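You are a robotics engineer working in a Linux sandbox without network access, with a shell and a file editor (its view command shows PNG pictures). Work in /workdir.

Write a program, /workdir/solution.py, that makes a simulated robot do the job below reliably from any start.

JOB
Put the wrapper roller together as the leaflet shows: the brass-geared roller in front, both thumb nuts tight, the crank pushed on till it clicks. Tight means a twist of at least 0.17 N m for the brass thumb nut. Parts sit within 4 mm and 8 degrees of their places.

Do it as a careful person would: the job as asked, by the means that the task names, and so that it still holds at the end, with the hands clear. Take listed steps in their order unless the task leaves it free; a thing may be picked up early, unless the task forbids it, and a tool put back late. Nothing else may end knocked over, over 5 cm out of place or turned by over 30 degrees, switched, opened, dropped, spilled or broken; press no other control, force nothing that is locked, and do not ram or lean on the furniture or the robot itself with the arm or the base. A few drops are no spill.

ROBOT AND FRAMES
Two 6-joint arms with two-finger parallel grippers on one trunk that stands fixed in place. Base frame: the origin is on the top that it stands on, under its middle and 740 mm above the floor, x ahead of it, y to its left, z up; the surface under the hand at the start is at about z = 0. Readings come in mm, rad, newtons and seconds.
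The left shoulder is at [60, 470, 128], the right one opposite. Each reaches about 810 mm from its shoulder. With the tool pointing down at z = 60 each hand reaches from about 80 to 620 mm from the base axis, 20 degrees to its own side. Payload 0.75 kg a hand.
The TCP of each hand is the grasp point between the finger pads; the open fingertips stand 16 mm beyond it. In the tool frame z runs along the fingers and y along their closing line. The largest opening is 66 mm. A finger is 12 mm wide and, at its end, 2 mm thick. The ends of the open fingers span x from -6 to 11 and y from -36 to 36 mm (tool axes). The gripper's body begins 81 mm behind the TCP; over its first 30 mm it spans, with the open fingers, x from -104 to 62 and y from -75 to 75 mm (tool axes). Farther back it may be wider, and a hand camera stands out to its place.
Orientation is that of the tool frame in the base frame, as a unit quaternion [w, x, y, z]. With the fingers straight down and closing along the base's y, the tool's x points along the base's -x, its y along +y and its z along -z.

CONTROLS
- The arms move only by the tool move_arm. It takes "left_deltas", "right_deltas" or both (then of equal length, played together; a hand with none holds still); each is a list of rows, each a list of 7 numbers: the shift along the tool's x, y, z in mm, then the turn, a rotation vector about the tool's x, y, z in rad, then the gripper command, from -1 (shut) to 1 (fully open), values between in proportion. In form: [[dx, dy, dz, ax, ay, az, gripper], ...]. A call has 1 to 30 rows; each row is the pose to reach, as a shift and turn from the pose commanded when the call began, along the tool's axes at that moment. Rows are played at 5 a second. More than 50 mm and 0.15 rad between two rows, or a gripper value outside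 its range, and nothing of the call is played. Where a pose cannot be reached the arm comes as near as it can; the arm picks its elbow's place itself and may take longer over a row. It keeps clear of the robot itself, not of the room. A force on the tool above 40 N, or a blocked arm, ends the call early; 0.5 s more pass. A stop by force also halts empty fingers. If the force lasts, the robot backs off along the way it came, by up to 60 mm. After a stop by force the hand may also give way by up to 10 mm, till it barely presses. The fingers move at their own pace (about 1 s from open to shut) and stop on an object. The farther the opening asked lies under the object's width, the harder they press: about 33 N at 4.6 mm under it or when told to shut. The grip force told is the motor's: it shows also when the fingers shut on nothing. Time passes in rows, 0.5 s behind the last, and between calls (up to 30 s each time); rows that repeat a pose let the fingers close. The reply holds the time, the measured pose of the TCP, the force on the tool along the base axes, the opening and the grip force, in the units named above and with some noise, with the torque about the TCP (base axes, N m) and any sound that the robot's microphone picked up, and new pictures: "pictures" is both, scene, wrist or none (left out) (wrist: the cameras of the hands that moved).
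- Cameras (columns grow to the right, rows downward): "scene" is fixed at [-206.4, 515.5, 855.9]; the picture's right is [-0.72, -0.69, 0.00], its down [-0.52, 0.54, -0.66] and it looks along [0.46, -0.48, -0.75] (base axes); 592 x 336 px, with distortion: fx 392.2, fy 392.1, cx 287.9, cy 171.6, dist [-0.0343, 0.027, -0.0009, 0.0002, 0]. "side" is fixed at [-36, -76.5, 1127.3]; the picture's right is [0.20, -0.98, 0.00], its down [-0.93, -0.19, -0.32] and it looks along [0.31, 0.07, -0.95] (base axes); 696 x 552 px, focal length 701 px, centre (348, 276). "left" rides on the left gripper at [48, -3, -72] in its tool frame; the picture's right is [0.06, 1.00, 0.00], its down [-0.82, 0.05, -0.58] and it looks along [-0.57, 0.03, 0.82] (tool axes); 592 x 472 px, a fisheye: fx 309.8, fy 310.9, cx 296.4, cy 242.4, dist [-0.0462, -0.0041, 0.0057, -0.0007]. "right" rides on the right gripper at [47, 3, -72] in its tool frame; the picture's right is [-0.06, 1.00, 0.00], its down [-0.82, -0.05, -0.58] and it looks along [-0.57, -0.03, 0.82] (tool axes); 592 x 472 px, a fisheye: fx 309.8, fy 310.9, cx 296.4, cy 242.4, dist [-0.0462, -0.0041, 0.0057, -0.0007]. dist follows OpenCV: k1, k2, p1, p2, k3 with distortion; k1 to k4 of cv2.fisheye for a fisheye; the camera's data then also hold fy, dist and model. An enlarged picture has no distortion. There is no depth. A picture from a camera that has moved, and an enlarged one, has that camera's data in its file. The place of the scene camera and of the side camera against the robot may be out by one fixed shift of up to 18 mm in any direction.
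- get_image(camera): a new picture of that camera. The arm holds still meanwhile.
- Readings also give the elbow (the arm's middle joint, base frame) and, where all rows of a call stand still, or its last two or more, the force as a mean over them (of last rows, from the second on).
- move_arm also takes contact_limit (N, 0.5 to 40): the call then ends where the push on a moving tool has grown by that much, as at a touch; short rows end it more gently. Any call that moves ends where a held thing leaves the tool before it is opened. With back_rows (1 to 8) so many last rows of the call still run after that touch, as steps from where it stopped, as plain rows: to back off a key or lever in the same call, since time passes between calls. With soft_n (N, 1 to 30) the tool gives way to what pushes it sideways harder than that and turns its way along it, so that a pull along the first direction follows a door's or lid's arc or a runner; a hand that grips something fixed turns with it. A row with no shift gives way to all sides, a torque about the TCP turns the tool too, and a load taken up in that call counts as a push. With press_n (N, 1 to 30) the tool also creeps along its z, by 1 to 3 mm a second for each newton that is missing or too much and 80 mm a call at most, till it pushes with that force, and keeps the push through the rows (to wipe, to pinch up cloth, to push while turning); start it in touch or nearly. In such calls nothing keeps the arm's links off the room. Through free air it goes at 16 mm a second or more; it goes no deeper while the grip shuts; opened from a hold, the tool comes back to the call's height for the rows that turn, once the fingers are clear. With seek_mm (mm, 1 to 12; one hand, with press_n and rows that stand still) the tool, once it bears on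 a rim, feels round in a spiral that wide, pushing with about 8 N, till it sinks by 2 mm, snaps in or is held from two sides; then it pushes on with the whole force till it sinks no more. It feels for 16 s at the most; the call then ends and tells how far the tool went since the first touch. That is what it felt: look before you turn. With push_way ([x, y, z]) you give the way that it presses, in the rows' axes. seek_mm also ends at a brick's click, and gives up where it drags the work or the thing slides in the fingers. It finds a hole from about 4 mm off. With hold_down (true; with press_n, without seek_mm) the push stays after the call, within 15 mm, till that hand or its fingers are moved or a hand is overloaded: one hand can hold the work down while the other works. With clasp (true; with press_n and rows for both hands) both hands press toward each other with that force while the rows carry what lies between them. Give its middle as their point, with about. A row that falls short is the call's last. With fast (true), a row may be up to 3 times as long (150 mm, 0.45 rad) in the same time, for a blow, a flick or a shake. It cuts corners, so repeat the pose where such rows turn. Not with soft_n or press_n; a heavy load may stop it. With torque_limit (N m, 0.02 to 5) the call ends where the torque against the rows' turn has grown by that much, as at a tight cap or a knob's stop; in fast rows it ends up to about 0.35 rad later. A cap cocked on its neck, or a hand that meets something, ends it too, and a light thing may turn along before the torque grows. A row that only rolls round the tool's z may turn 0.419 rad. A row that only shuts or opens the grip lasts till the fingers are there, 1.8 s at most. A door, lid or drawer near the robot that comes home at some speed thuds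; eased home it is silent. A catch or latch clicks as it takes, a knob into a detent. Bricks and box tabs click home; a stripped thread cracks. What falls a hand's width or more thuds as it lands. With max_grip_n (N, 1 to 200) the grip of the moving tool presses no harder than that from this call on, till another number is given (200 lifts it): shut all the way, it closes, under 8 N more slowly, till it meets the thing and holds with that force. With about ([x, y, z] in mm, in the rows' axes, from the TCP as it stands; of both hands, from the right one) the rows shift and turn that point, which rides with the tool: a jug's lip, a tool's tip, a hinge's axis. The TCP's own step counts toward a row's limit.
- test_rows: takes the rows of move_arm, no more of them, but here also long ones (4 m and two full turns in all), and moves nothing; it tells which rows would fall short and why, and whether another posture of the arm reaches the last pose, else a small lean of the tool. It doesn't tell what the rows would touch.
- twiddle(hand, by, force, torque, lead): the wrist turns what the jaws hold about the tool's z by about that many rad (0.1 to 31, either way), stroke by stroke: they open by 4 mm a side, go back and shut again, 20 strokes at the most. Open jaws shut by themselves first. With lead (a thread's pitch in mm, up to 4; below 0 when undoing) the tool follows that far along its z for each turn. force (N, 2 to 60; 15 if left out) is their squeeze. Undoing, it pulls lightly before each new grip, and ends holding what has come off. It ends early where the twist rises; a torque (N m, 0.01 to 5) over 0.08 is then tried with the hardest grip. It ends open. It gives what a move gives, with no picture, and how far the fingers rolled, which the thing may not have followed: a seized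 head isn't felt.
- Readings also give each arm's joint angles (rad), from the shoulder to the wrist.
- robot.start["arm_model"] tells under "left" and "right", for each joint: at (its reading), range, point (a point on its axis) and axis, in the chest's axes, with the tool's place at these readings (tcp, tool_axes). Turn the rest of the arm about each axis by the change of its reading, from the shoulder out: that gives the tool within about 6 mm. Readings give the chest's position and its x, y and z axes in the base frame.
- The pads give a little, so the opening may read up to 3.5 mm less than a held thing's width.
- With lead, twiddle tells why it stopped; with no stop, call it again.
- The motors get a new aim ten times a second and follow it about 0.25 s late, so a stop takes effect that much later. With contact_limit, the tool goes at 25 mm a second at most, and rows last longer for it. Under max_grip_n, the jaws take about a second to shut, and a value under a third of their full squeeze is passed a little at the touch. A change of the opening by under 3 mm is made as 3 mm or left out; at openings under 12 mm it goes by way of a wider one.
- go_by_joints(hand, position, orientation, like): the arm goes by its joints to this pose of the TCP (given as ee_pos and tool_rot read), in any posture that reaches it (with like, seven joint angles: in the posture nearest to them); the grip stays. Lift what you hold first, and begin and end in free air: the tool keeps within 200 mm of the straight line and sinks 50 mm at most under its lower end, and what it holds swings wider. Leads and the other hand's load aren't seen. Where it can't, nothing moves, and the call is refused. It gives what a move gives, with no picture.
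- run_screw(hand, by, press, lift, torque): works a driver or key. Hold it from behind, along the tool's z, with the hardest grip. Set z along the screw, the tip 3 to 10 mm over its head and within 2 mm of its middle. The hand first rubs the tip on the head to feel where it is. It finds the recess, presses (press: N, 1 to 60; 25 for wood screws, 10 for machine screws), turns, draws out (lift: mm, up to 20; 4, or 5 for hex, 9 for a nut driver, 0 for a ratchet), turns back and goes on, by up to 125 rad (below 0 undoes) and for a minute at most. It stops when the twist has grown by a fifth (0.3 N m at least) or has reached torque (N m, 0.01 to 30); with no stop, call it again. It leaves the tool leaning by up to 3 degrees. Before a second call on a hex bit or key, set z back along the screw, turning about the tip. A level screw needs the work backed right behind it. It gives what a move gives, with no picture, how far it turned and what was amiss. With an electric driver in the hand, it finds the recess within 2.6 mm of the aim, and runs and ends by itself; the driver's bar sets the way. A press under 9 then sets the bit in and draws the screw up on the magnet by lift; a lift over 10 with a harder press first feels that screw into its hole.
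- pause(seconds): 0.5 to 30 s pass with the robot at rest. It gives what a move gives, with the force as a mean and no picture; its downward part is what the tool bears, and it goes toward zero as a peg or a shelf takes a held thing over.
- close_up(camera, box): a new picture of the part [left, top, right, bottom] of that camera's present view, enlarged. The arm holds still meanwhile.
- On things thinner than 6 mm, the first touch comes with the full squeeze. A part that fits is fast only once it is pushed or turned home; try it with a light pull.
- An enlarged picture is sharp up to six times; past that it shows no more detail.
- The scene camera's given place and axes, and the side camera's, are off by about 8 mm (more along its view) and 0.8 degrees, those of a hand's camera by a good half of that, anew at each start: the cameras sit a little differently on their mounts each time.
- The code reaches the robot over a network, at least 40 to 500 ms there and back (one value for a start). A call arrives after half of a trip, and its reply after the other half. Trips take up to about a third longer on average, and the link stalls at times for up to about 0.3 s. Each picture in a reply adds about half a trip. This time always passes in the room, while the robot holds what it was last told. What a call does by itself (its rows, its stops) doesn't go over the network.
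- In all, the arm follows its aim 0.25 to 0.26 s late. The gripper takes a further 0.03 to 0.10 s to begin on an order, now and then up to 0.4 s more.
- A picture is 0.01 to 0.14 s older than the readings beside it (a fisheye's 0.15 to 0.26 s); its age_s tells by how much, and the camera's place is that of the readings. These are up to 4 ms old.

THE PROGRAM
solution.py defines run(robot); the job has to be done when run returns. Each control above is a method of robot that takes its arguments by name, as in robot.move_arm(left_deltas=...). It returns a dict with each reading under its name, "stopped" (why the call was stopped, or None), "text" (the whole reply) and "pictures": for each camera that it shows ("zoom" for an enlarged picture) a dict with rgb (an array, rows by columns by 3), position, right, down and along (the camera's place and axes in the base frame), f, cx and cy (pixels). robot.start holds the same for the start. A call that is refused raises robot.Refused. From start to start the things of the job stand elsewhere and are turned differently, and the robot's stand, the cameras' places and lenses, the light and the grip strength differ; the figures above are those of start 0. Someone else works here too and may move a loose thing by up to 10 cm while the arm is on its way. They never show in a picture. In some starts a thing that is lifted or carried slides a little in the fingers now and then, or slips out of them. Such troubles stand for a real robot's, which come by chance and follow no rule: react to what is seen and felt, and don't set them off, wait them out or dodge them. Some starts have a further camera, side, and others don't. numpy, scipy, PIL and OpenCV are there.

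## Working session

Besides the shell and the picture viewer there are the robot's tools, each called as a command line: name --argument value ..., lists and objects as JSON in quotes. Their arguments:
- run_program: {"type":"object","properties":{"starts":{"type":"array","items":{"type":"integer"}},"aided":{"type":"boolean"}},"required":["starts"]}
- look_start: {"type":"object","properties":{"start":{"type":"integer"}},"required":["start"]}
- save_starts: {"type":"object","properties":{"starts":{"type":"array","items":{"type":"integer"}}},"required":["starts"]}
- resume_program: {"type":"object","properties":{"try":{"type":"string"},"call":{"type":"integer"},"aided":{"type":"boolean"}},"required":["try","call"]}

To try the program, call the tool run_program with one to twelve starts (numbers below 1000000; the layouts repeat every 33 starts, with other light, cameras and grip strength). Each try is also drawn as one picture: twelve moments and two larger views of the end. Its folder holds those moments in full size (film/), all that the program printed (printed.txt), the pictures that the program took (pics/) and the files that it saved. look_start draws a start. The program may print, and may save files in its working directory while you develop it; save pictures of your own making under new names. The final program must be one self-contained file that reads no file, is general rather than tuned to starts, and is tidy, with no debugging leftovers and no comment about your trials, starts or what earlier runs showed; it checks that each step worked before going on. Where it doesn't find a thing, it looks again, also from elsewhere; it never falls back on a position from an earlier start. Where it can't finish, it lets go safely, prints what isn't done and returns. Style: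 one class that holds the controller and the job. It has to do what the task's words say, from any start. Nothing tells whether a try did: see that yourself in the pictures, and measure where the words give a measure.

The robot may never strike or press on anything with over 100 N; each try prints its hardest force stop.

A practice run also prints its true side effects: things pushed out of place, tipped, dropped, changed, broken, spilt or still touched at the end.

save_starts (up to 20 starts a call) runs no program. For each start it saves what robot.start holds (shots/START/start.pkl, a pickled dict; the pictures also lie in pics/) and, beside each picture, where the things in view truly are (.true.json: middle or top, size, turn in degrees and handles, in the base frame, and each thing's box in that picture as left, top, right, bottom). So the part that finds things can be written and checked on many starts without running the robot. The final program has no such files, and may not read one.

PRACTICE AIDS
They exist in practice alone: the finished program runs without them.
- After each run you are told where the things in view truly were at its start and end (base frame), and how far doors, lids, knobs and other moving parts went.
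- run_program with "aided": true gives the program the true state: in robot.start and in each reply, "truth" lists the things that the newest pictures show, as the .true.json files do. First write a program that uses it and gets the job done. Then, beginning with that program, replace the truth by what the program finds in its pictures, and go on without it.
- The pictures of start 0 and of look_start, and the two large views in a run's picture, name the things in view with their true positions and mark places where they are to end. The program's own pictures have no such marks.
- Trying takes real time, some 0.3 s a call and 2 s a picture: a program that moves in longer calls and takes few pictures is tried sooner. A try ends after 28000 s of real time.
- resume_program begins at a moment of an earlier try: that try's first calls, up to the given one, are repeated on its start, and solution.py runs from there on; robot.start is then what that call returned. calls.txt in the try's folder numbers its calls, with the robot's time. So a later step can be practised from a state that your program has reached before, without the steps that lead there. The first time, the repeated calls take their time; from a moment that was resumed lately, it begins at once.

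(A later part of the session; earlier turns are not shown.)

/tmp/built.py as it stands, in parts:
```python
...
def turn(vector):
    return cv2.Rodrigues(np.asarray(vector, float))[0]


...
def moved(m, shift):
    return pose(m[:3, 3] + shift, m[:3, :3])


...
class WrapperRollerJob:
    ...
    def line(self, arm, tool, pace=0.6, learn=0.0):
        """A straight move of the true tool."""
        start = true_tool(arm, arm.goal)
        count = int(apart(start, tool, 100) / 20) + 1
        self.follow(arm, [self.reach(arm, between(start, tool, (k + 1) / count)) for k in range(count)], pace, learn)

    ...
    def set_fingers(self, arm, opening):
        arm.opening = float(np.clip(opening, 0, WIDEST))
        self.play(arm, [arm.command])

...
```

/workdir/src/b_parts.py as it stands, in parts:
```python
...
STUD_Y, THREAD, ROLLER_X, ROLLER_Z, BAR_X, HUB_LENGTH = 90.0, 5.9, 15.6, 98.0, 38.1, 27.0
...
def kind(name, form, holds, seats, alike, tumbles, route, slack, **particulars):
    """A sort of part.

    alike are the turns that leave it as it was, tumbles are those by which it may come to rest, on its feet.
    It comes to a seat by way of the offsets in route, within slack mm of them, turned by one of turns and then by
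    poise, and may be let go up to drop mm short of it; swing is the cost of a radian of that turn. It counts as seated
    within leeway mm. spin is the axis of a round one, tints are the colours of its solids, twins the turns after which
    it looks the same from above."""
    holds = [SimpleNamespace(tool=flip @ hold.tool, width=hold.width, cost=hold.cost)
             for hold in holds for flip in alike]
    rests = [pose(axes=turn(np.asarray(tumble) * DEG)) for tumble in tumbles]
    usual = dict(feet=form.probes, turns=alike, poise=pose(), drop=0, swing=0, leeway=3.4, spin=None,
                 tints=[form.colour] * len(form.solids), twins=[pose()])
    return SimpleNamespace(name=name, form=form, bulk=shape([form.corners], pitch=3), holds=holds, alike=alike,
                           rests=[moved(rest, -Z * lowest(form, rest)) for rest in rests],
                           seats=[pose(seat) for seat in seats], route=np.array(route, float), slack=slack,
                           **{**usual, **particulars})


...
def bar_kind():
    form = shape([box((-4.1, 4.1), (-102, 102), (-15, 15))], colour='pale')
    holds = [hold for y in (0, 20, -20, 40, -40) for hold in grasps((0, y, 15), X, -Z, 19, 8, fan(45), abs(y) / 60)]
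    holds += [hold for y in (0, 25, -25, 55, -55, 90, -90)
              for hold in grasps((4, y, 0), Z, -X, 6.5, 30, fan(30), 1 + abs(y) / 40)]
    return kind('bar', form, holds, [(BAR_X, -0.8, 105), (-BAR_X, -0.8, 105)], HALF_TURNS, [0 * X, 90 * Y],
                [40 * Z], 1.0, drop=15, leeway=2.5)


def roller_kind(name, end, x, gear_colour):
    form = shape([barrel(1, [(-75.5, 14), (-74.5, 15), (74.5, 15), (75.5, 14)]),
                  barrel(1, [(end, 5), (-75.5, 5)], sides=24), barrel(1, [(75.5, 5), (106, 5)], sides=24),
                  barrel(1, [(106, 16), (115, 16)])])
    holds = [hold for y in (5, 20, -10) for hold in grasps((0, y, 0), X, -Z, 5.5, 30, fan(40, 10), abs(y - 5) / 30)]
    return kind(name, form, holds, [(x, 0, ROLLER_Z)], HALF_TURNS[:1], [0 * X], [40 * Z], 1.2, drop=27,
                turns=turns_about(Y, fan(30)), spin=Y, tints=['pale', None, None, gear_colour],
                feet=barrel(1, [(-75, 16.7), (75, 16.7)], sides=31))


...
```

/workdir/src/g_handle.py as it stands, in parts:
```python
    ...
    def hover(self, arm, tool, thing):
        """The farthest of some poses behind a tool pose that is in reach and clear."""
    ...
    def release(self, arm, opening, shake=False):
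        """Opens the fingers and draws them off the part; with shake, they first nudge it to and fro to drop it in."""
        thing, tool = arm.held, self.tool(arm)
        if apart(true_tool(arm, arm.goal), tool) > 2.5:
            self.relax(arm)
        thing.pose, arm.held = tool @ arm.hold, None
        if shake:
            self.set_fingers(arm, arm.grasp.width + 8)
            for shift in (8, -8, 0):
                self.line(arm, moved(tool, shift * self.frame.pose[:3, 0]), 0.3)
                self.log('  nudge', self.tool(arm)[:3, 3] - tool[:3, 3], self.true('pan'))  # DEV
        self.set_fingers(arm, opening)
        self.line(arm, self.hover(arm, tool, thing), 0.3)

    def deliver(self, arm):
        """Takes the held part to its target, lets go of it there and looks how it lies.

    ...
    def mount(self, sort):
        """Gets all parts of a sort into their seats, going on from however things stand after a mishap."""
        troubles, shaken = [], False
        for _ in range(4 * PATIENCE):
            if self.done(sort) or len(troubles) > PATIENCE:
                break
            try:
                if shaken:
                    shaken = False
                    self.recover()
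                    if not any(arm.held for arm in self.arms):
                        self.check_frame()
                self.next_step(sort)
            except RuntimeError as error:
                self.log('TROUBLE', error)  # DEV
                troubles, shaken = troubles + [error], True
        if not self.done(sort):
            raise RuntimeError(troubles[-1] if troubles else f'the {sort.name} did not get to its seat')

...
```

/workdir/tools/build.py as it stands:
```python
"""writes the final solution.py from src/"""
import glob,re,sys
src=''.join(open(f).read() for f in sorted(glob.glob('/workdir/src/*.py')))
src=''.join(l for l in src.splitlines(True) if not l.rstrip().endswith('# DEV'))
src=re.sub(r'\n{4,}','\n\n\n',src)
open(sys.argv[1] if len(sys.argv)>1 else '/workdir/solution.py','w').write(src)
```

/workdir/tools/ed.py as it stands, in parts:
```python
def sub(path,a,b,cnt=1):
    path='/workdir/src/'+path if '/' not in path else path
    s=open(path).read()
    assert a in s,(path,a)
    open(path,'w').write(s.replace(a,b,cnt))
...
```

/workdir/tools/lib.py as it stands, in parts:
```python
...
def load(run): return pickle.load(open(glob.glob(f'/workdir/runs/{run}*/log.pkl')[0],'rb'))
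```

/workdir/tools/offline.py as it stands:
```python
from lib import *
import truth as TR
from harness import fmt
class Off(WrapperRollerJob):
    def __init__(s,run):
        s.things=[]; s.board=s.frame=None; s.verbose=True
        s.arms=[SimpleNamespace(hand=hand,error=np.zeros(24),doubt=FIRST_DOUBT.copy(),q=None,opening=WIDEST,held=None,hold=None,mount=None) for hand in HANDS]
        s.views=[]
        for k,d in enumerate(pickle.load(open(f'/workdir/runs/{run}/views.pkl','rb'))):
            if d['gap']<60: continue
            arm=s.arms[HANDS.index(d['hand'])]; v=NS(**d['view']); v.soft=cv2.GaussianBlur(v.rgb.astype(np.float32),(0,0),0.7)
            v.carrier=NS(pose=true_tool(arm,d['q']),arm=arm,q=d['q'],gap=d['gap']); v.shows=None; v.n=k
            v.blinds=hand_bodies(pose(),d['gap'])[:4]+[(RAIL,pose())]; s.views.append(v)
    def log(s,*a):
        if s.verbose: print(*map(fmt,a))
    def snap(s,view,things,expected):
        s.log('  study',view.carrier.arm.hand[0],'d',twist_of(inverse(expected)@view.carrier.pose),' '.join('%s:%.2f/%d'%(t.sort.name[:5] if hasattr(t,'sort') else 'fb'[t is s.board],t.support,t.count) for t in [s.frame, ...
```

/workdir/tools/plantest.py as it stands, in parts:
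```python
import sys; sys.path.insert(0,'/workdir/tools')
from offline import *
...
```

```bash
cd /workdir && cp final_049.py solution.py && python3 - <<'EOF'
import cv2,numpy as np
ims=[]
for n,b in (('347_left',(230,150,350,270)),('392_left',(250,0,370,120)),('561_left',(320,100,440,220)),('647_left',(330,100,450,220))):
    im=cv2.imread('runs/049_start336/pics/%s.png'%n)[b[1]:b[3],b[0]:b[2]]
    im=cv2.resize(im,None,fx=3,fy=3,interpolation=cv2.INTER_CUBIC); cv2.putText(im,n,(5,350),0,0.6,(0,255,255),2); ims.append(im)
cv2.imwrite('v/m.png',np.hstack(ims))
EOF
```

```text
(no output)
```

View /workdir/v/m.png

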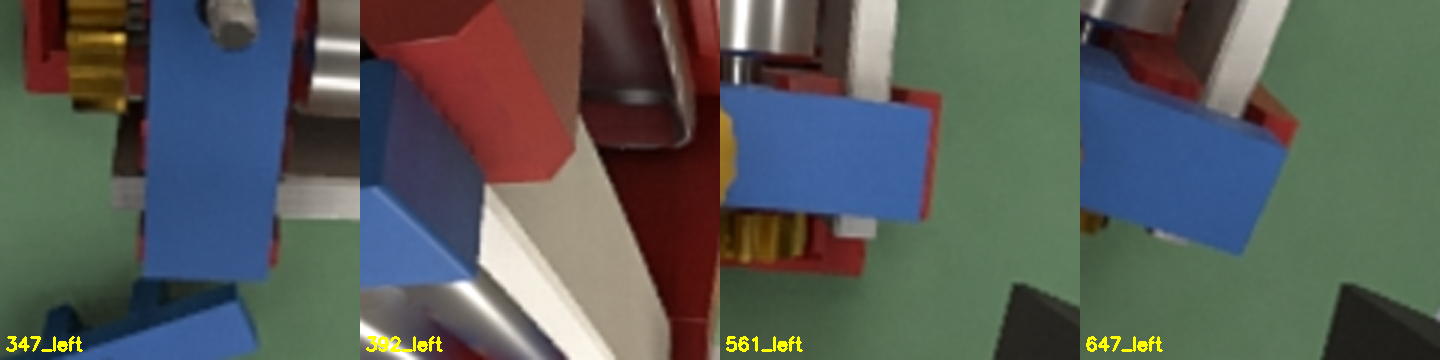

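```bash
cd /workdir && ls runs/056_start336 runs/056_start336/film; ls runs/056_start336/pics | tail -8; python3 - <<'EOF'
import cv2,numpy as np
im=cv2.imread('runs/056_start336/film.png'); print(im.shape)
cv2.imwrite('v/m.png',im[600:])
EOF
```

```text
runs/056_start336:
calls.txt
film
film.png
pics
printed.txt
solution.py

runs/056_start336/film:
00_432s.png
01_432s.png
02_432s.png
03_455s.png
04_455s.png
05_455s.png
06_455s.png
07_455s.png
08_455s.png
09_458s.png
10_458s.png
11_458s.png
355_right.json
355_right.png
(1000, 1280, 3)
```

View /workdir/v/m.png

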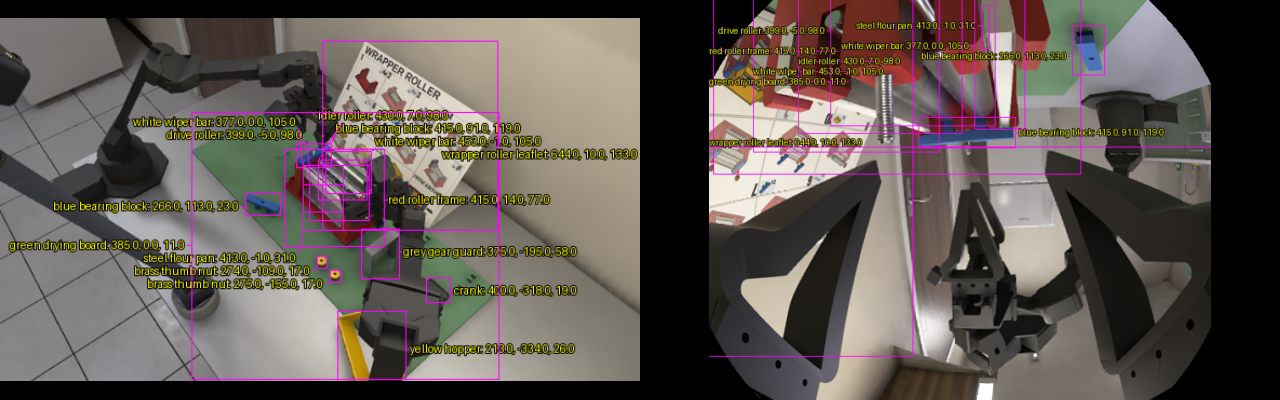

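```bash
cd /workdir && ls runs/056_start336/pics runs/05[0-5]_start336/pics | head -40; tail -3 runs/056_start336/calls.txt;  python3 - <<'EOF'
import cv2,numpy as np,glob,json
ims=[]
for f in ('runs/049_start336/pics/348_right.png','runs/056_start336/pics/355_right.png'):
    print(json.load(open(f[:-4]+'.json'))['position'])
    im=cv2.imread(f)[0:170,280:420]
    im=cv2.resize(im,None,fx=3,fy=3,interpolation=cv2.INTER_CUBIC); ims.append(im)
cv2.imwrite('v/m.png',np.hstack(ims))
EOF
```

```text
runs/050_start336/pics:
815_right.json
815_right.png

runs/051_start336/pics:
871_left.json
871_left.png

runs/052_start336/pics:
261_right.json
261_right.png

runs/053_start336/pics:
297_right.json
297_right.png

runs/055_start336/pics:
327_right.json
327_right.png

runs/056_start336/pics:
355_right.json
355_right.png
307 457.4 s pause
308 457.5 s get_image
309 457.6 s get_image
[383.2, -164.7, 155.1]
[383.5, -164.5, 154.5]
```

View /workdir/v/m.png

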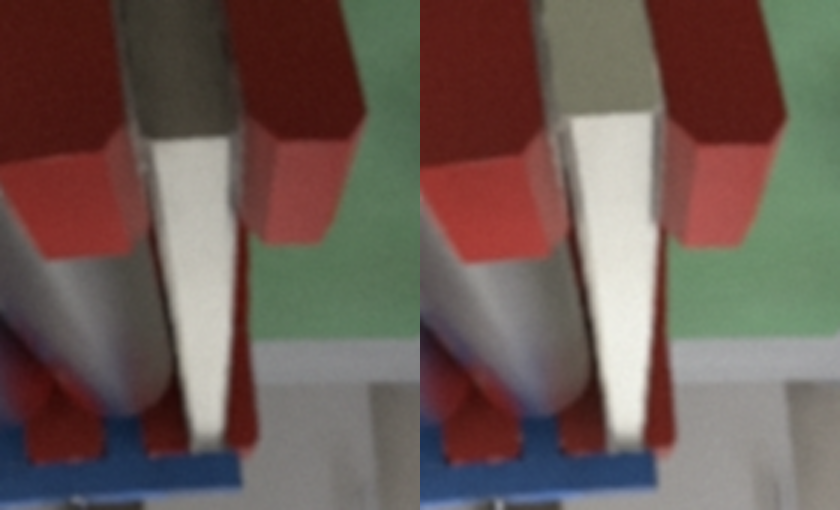

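```bash
cd /workdir && for d in runs/044_start*; do echo "== $(basename $d) $(grep -E 'left at bar' $d/log.txt | tail -1 | grep -o 'T\[[^]]*\]' | tr '\n' ' ')"; grep -E "PLAN (idler|drive)|DELIVER (idler|drive)" $d/log.txt | grep DELIVER | awk '{print $4,$5,$6,$7,$(NF-1),$NF}' | tr '\n' ';'; grep -A40 -E "DELIVER (idler|drive)" $d/log.txt | grep -E "  short" | cut -c10-60 | tr '\n' ';'; echo; done 2>/dev/null | cut -c1-260
```

```text
== 044_start198 T[38, 0, 105] T[-38, -1, 105] 
idler left 2.00 to 24 44;drive roller left 2.99 27 44;   short -0.72 T[15, 7, 121] yaw -1 tilt 90 frame [;   short 1.00 T[-16, -4, 125] yaw -178 tilt 90 fram;
== 044_start199 T[-38, -2, 105] T[38, -2, 105] 
idler left 1.96 to 21 44;drive roller left 2.46 27 44;   short -0.31 T[16, 7, 118] yaw -2 tilt 88 frame [;   short 0.77 T[-15, -5, 125] yaw -170 tilt 89 fram;
== 044_start201 T[-38, -1, 105] T[38, 0, 105] 
idler left 2.00 to 24 44;drive roller left 2.85 27 44;   short -0.04 T[15, 7, 122] yaw -1 tilt 89 frame [;   short -1.99 T[-16, -5, 123] yaw -159 tilt 90 fra;
== 044_start205 T[38, -1, 105] T[-38, -1, 105] 
idler left 1.87 to 21 44;drive roller left 2.42 27 44;   short -1.77 T[15, 5, 117] yaw 0 tilt 90 frame [4;   short -0.17 T[-15, -4, 124] yaw -179 tilt 90 fra;
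== 044_start210 T[-38, -2, 105] T[38, -1, 105] 
idler left 1.87 to 21 44;drive roller left 2.50 27 44;   short -2.03 T[16, 7, 116] yaw 1 tilt 91 frame [4;   short -0.25 T[-17, -5, 124] yaw -179 tilt 90 fra;
== 044_start222 T[-38, -1, 105] T[38, -1, 105] 
idler left 1.97 to 21 44;drive roller left 2.64 27 44;   short 0.58 T[15, 6, 119] yaw 0 tilt 90 frame [41;   short -3.76 T[-15, -4, 121] yaw -11 tilt 90 fram;
== 044_start225 T[-38, -1, 105] T[38, -2, 105] 
idler left 2.00 to 24 44;drive roller left 2.70 27 44;   short -0.62 T[16, 7, 121] yaw 0 tilt 90 frame [4;   short -0.94 T[-17, -6, 124] yaw -32 tilt 89 fram;
== 044_start226 T[-39, -2, 105] T[38, -1, 105] 
idler left 2.00 to 24 44;drive roller left 2.90 27 44;   short 0.27 T[15, 7, 122] yaw 0 tilt 90 frame [41;   short -0.31 T[-15, -4, 125] yaw -179 tilt 90 fra;   short 2.44 T[-129, 71, 23] yaw -28 tilt 0 T[0, 9;
== 044_start227 T[-38, -1, 105] T[39, -1, 105] 

== 044_start228 T[38, -3, 105] T[-38, -1, 105] 
idler left 1.82 to 21 44;drive roller left 2.64 27 44;   short -1.70 T[15, 7, 117] yaw 0 tilt 90 frame [4;   short 0.37 T[-15, -4, 125] yaw -178 tilt 90 fram;
== 044_start229 T[-38, 0, 105] T[38, 0, 105] 
idler left 1.81 to 21 44;drive roller left 2.64 27 44;   short 0.87 T[16, 6, 119] yaw -1 tilt 90 frame [4;   short -1.38 T[-15, -5, 123] yaw -176 tilt 90 fra;
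== 044_start230 T[-38, -1, 105] T[38, -3, 105] 
idler left 1.81 to 21 44;drive roller left 2.58 27 44;drive roller left 2.95 27 44;   short -1.57 T[15, 6, 117] yaw 0 tilt 90 frame [4;   short 0.16 T[-16, -4, 124] yaw -179 tilt 90 fram;
```

```bash
cd /workdir
python3 - <<'EOF'
import sys
sys.path.insert(0,'/workdir/tools')
from ed import sub
B,G='b_parts.py','g_handle.py'
sub(B,"[(BAR_X, -0.8, 105), (-BAR_X, -0.8, 105)]","[(BAR_X, 0, 105), (-BAR_X, -0.5, 105)]")
sub(B,"[40 * Z], 1.2, drop=27,","[40 * Z], 1.2, drop=30, rise=8,")
sub(B,'''    poise, and may be let go up to drop mm short of it; swing is the cost of a radian of that turn. It counts as seated
    within leeway mm. spin is the axis of a round one, tints are the colours of its solids, twins the turns after which
    it looks the same from above."""''','''    poise, and may be let go up to drop mm short of it; swing is the cost of a radian of that turn. The opened fingers
    first go up by rise mm, lest they drag a neighbour along. It counts as seated within leeway mm. spin is the axis of
    a round one, tints are the colours of its solids, twins the turns after which it looks the same from above."""''')
sub(B,"drop=0, swing=0,","drop=0, rise=0, swing=0,")
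sub(G,'''        self.set_fingers(arm, opening)
        self.line(arm, self.hover(arm, tool, thing), 0.3)
''','''        self.set_fingers(arm, opening)
        if thing.sort.rise:
            self.line(arm, moved(tool, Z * thing.sort.rise), 0.3)
        self.line(arm, self.hover(arm, tool, thing), 0.3)
''')
sub(G,'''                troubles, shaken = troubles + [error], True
''','''                print('Mishap:', error)
                troubles, shaken = troubles + [error], True
''')
EOF
grep -n "drop" src/g_handle.py src/f_plan.py | cut -c1-190; python3 tools/build.py /tmp/built.py; awk 'length>120' /tmp/built.py; sed -n 1,40p tools/plantest.py
```

```text
src/g_handle.py:135:        self.log('PLAN', thing.sort.name, thing.pose, plan.arm.hand, plan.cost, 'open', plan.opening, 'to', plan.leave.target.place, plan.leave.drop, plan.leave.opening) 
src/g_handle.py:230:        """Opens the fingers and draws them off the part; with shake, they first nudge it to and fro to drop it in."""
src/g_handle.py:256:        self.log('DELIVER', thing.sort.name, arm.hand, leave.cost, 'to', target.place, leave.drop, leave.opening)  # DEV
src/g_handle.py:262:        end = self.tool_for(arm, target, -way * leave.drop)
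src/g_handle.py:270:        enough = np.inf if target.seat is None else max(4, target.drop - leave.drop)
src/g_handle.py:271:        short = self.advance(arm, self.tool_for(arm, target, -way * (leave.drop or -1)), enough)
src/f_plan.py:39:                                drop=sort.drop, cost=rank / 2 + sort.swing * np.linalg.norm(turn_of(flip[:3, :3])),
src/f_plan.py:49:            for drop in range(0, target.drop + 1, 3):
src/f_plan.py:50:                if target.cost + drop / 12 >= limit:
src/f_plan.py:52:                cost, opening = self.access(arm, hold, moved(target.place, -way * drop), target.route + way * drop,
src/f_plan.py:54:                if cost + target.cost + drop / 12 < limit and target.leads_on():
src/f_plan.py:55:                    limit = cost + target.cost + drop / 12
src/f_plan.py:56:                    best = SimpleNamespace(target=target, drop=drop, opening=opening, cost=limit)
src/f_plan.py:88:                targets.append(SimpleNamespace(seat=None, place=place, route=np.array([20 * Z]), drop=0,
import sys; sys.path.insert(0,'/workdir/tools')
from offline import *
def world(s):
    j=Off.__new__(Off); j.things=[]; j.verbose=False
    j.arms=[NS(hand=hand,error=np.zeros(24),q=None,opening=WIDEST,held=None,hold=None,misses=[]) for hand in HANDS]
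    T=TR.things(s); fr=[t for t in T if 'frame' in t['name']][0]
    o=np.array(fr['centre'])-(0,14,77); j.frame=NS(form=FRAME,pose=pose(o)); j.board=NS(form=BOARD,pose=pose(o))
    K={'pan':PAN,'bar':BAR,'drive':DRIVE,'idler':IDLER,'block':BLOCK,'nut':NUT,'guard':GUARD,'hopper':HOPPER,'crank':CRANK}
    for t in T:
        k=[v for n,v in K.items() if n in t['name'].split()]
        if not k: continue
        k=k[0]; R=turn(Z*(t['yaw']+90)*DEG)
        if k in(DRIVE,IDLER): R=np.eye(3)
        elif k is CRANK: R=turn(-Y*90*DEG)
        elif t['tilt']>60: R=R@turn((Y if k is BAR else X)*90*DEG)
        P=pose(np.array(t['centre'])-R@k.form.centre,R)
        j.things.append(NS(sort=k,form=k.form,pose=P,seat=None,tilt=t['tilt']))
    return j
if __name__=='__main__':
  for s in map(int,sys.argv[1:]):
    j=world(s); out=[]; t0=time.time()
    for sort in LEAFLET_ORDER:
        for th in [t for t in j.things if t.sort is sort]:
            txt=sort.name[:4]+':'
            for leg in range(3):
                th.origin=th.pose; p=j.plan(th,functools.partial(j.choose,th))
                if not p: txt+='FAIL'; break
                tl=p.leave.target.place@p.hold.tool
                txt+='%s%.1f/%d%s '%(p.arm.hand[0],p.cost,np.degrees(np.arccos(-tl[2,2])),'d%d'%p.leave.drop if p.leave.drop else '')
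                th.pose=p.leave.target.place; th.seat=p.leave.target.seat
                if th.seat is not None: break
            if th.seat is None: th.seat=j.seat_targets(sort)[0].seat; th.pose=j.frame.pose@th.seat
            out.append(txt.strip())
    print(s,j.frame.pose[:2,3].astype(int),' | '.join(out),'%.0fs'%(time.time()-t0),flush=True)
```

```bash
cd /workdir && nproc && (for s in 3 8 5; do python3 tools/plantest.py $s & done; wait) 2>&1 | cut -c1-330
```

```text
2
5 [415   0] pan:l0.3/0d3 | bar:r0.8/30 | bar:r0.9/15 | idle:l1.8/30d21 | driv:l3.3/33d30 | bloc:l0.0/0 | bloc:r0.5/0 | nut:l0.5/0 | nut:r0.8/0 | guar:r3.2/0 l3.2/3d12 | hopp:r0.0/40 | cran:r2.6/50 20s
3 [415   0] pan:l0.3/0d3 | bar:r0.8/30 | bar:r0.9/15 | idle:l1.8/30d21 | driv:l3.3/33d30 | bloc:l0.0/0 | bloc:r0.5/0 | nut:r0.8/0 | nut:l3.0/40 | guar:r3.2/0 l3.2/3d12 | hopp:r0.0/40 | cran:r2.6/50 21s
8 [365 -50] pan:l1.1/10d3 | bar:r0.3/0 | bar:r0.5/0 | idle:l2.2/31d21 | driv:l3.3/33d30 | bloc:r0.5/0 | bloc:r1.2/30 | nut:r0.6/0 | nut:l3.0/40 | guar:r3.2/0 l3.2/3d12 | hopp:r0.0/40 | cran:r2.1/48 22s
```

```bash
cd /workdir && python3 tools/build.py && python3 -c "import solution" && cp solution.py final_057.py && diff final_049.py final_057.py
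```

```text
283,285c283,285
<     poise, and may be let go up to drop mm short of it; swing is the cost of a radian of that turn. It counts as seated
<     within leeway mm. spin is the axis of a round one, tints are the colours of its solids, twins the turns after which
<     it looks the same from above."""
---
>     poise, and may be let go up to drop mm short of it; swing is the cost of a radian of that turn. The opened fingers
>     first go up by rise mm, lest they drag a neighbour along. It counts as seated within leeway mm. spin is the axis of
>     a round one, tints are the colours of its solids, twins the turns after which it looks the same from above."""
289c289
<     usual = dict(feet=form.probes, turns=alike, poise=pose(), drop=0, swing=0, leeway=3.4, spin=None,
---
>     usual = dict(feet=form.probes, turns=alike, poise=pose(), drop=0, rise=0, swing=0, leeway=3.4, spin=None,
310c310
<     return kind('bar', form, holds, [(BAR_X, -0.8, 105), (-BAR_X, -0.8, 105)], HALF_TURNS, [0 * X, 90 * Y],
---
>     return kind('bar', form, holds, [(BAR_X, 0, 105), (-BAR_X, -0.5, 105)], HALF_TURNS, [0 * X, 90 * Y],
319c319
<     return kind(name, form, holds, [(x, 0, ROLLER_Z)], HALF_TURNS[:1], [0 * X], [40 * Z], 1.2, drop=27,
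---
>     return kind(name, form, holds, [(x, 0, ROLLER_Z)], HALF_TURNS[:1], [0 * X], [40 * Z], 1.2, drop=30, rise=8,
1751a1752,1753
>         if thing.sort.rise:
>             self.line(arm, moved(tool, Z * thing.sort.rise), 0.3)
2001a2004
>                 print('Mishap:', error)
```

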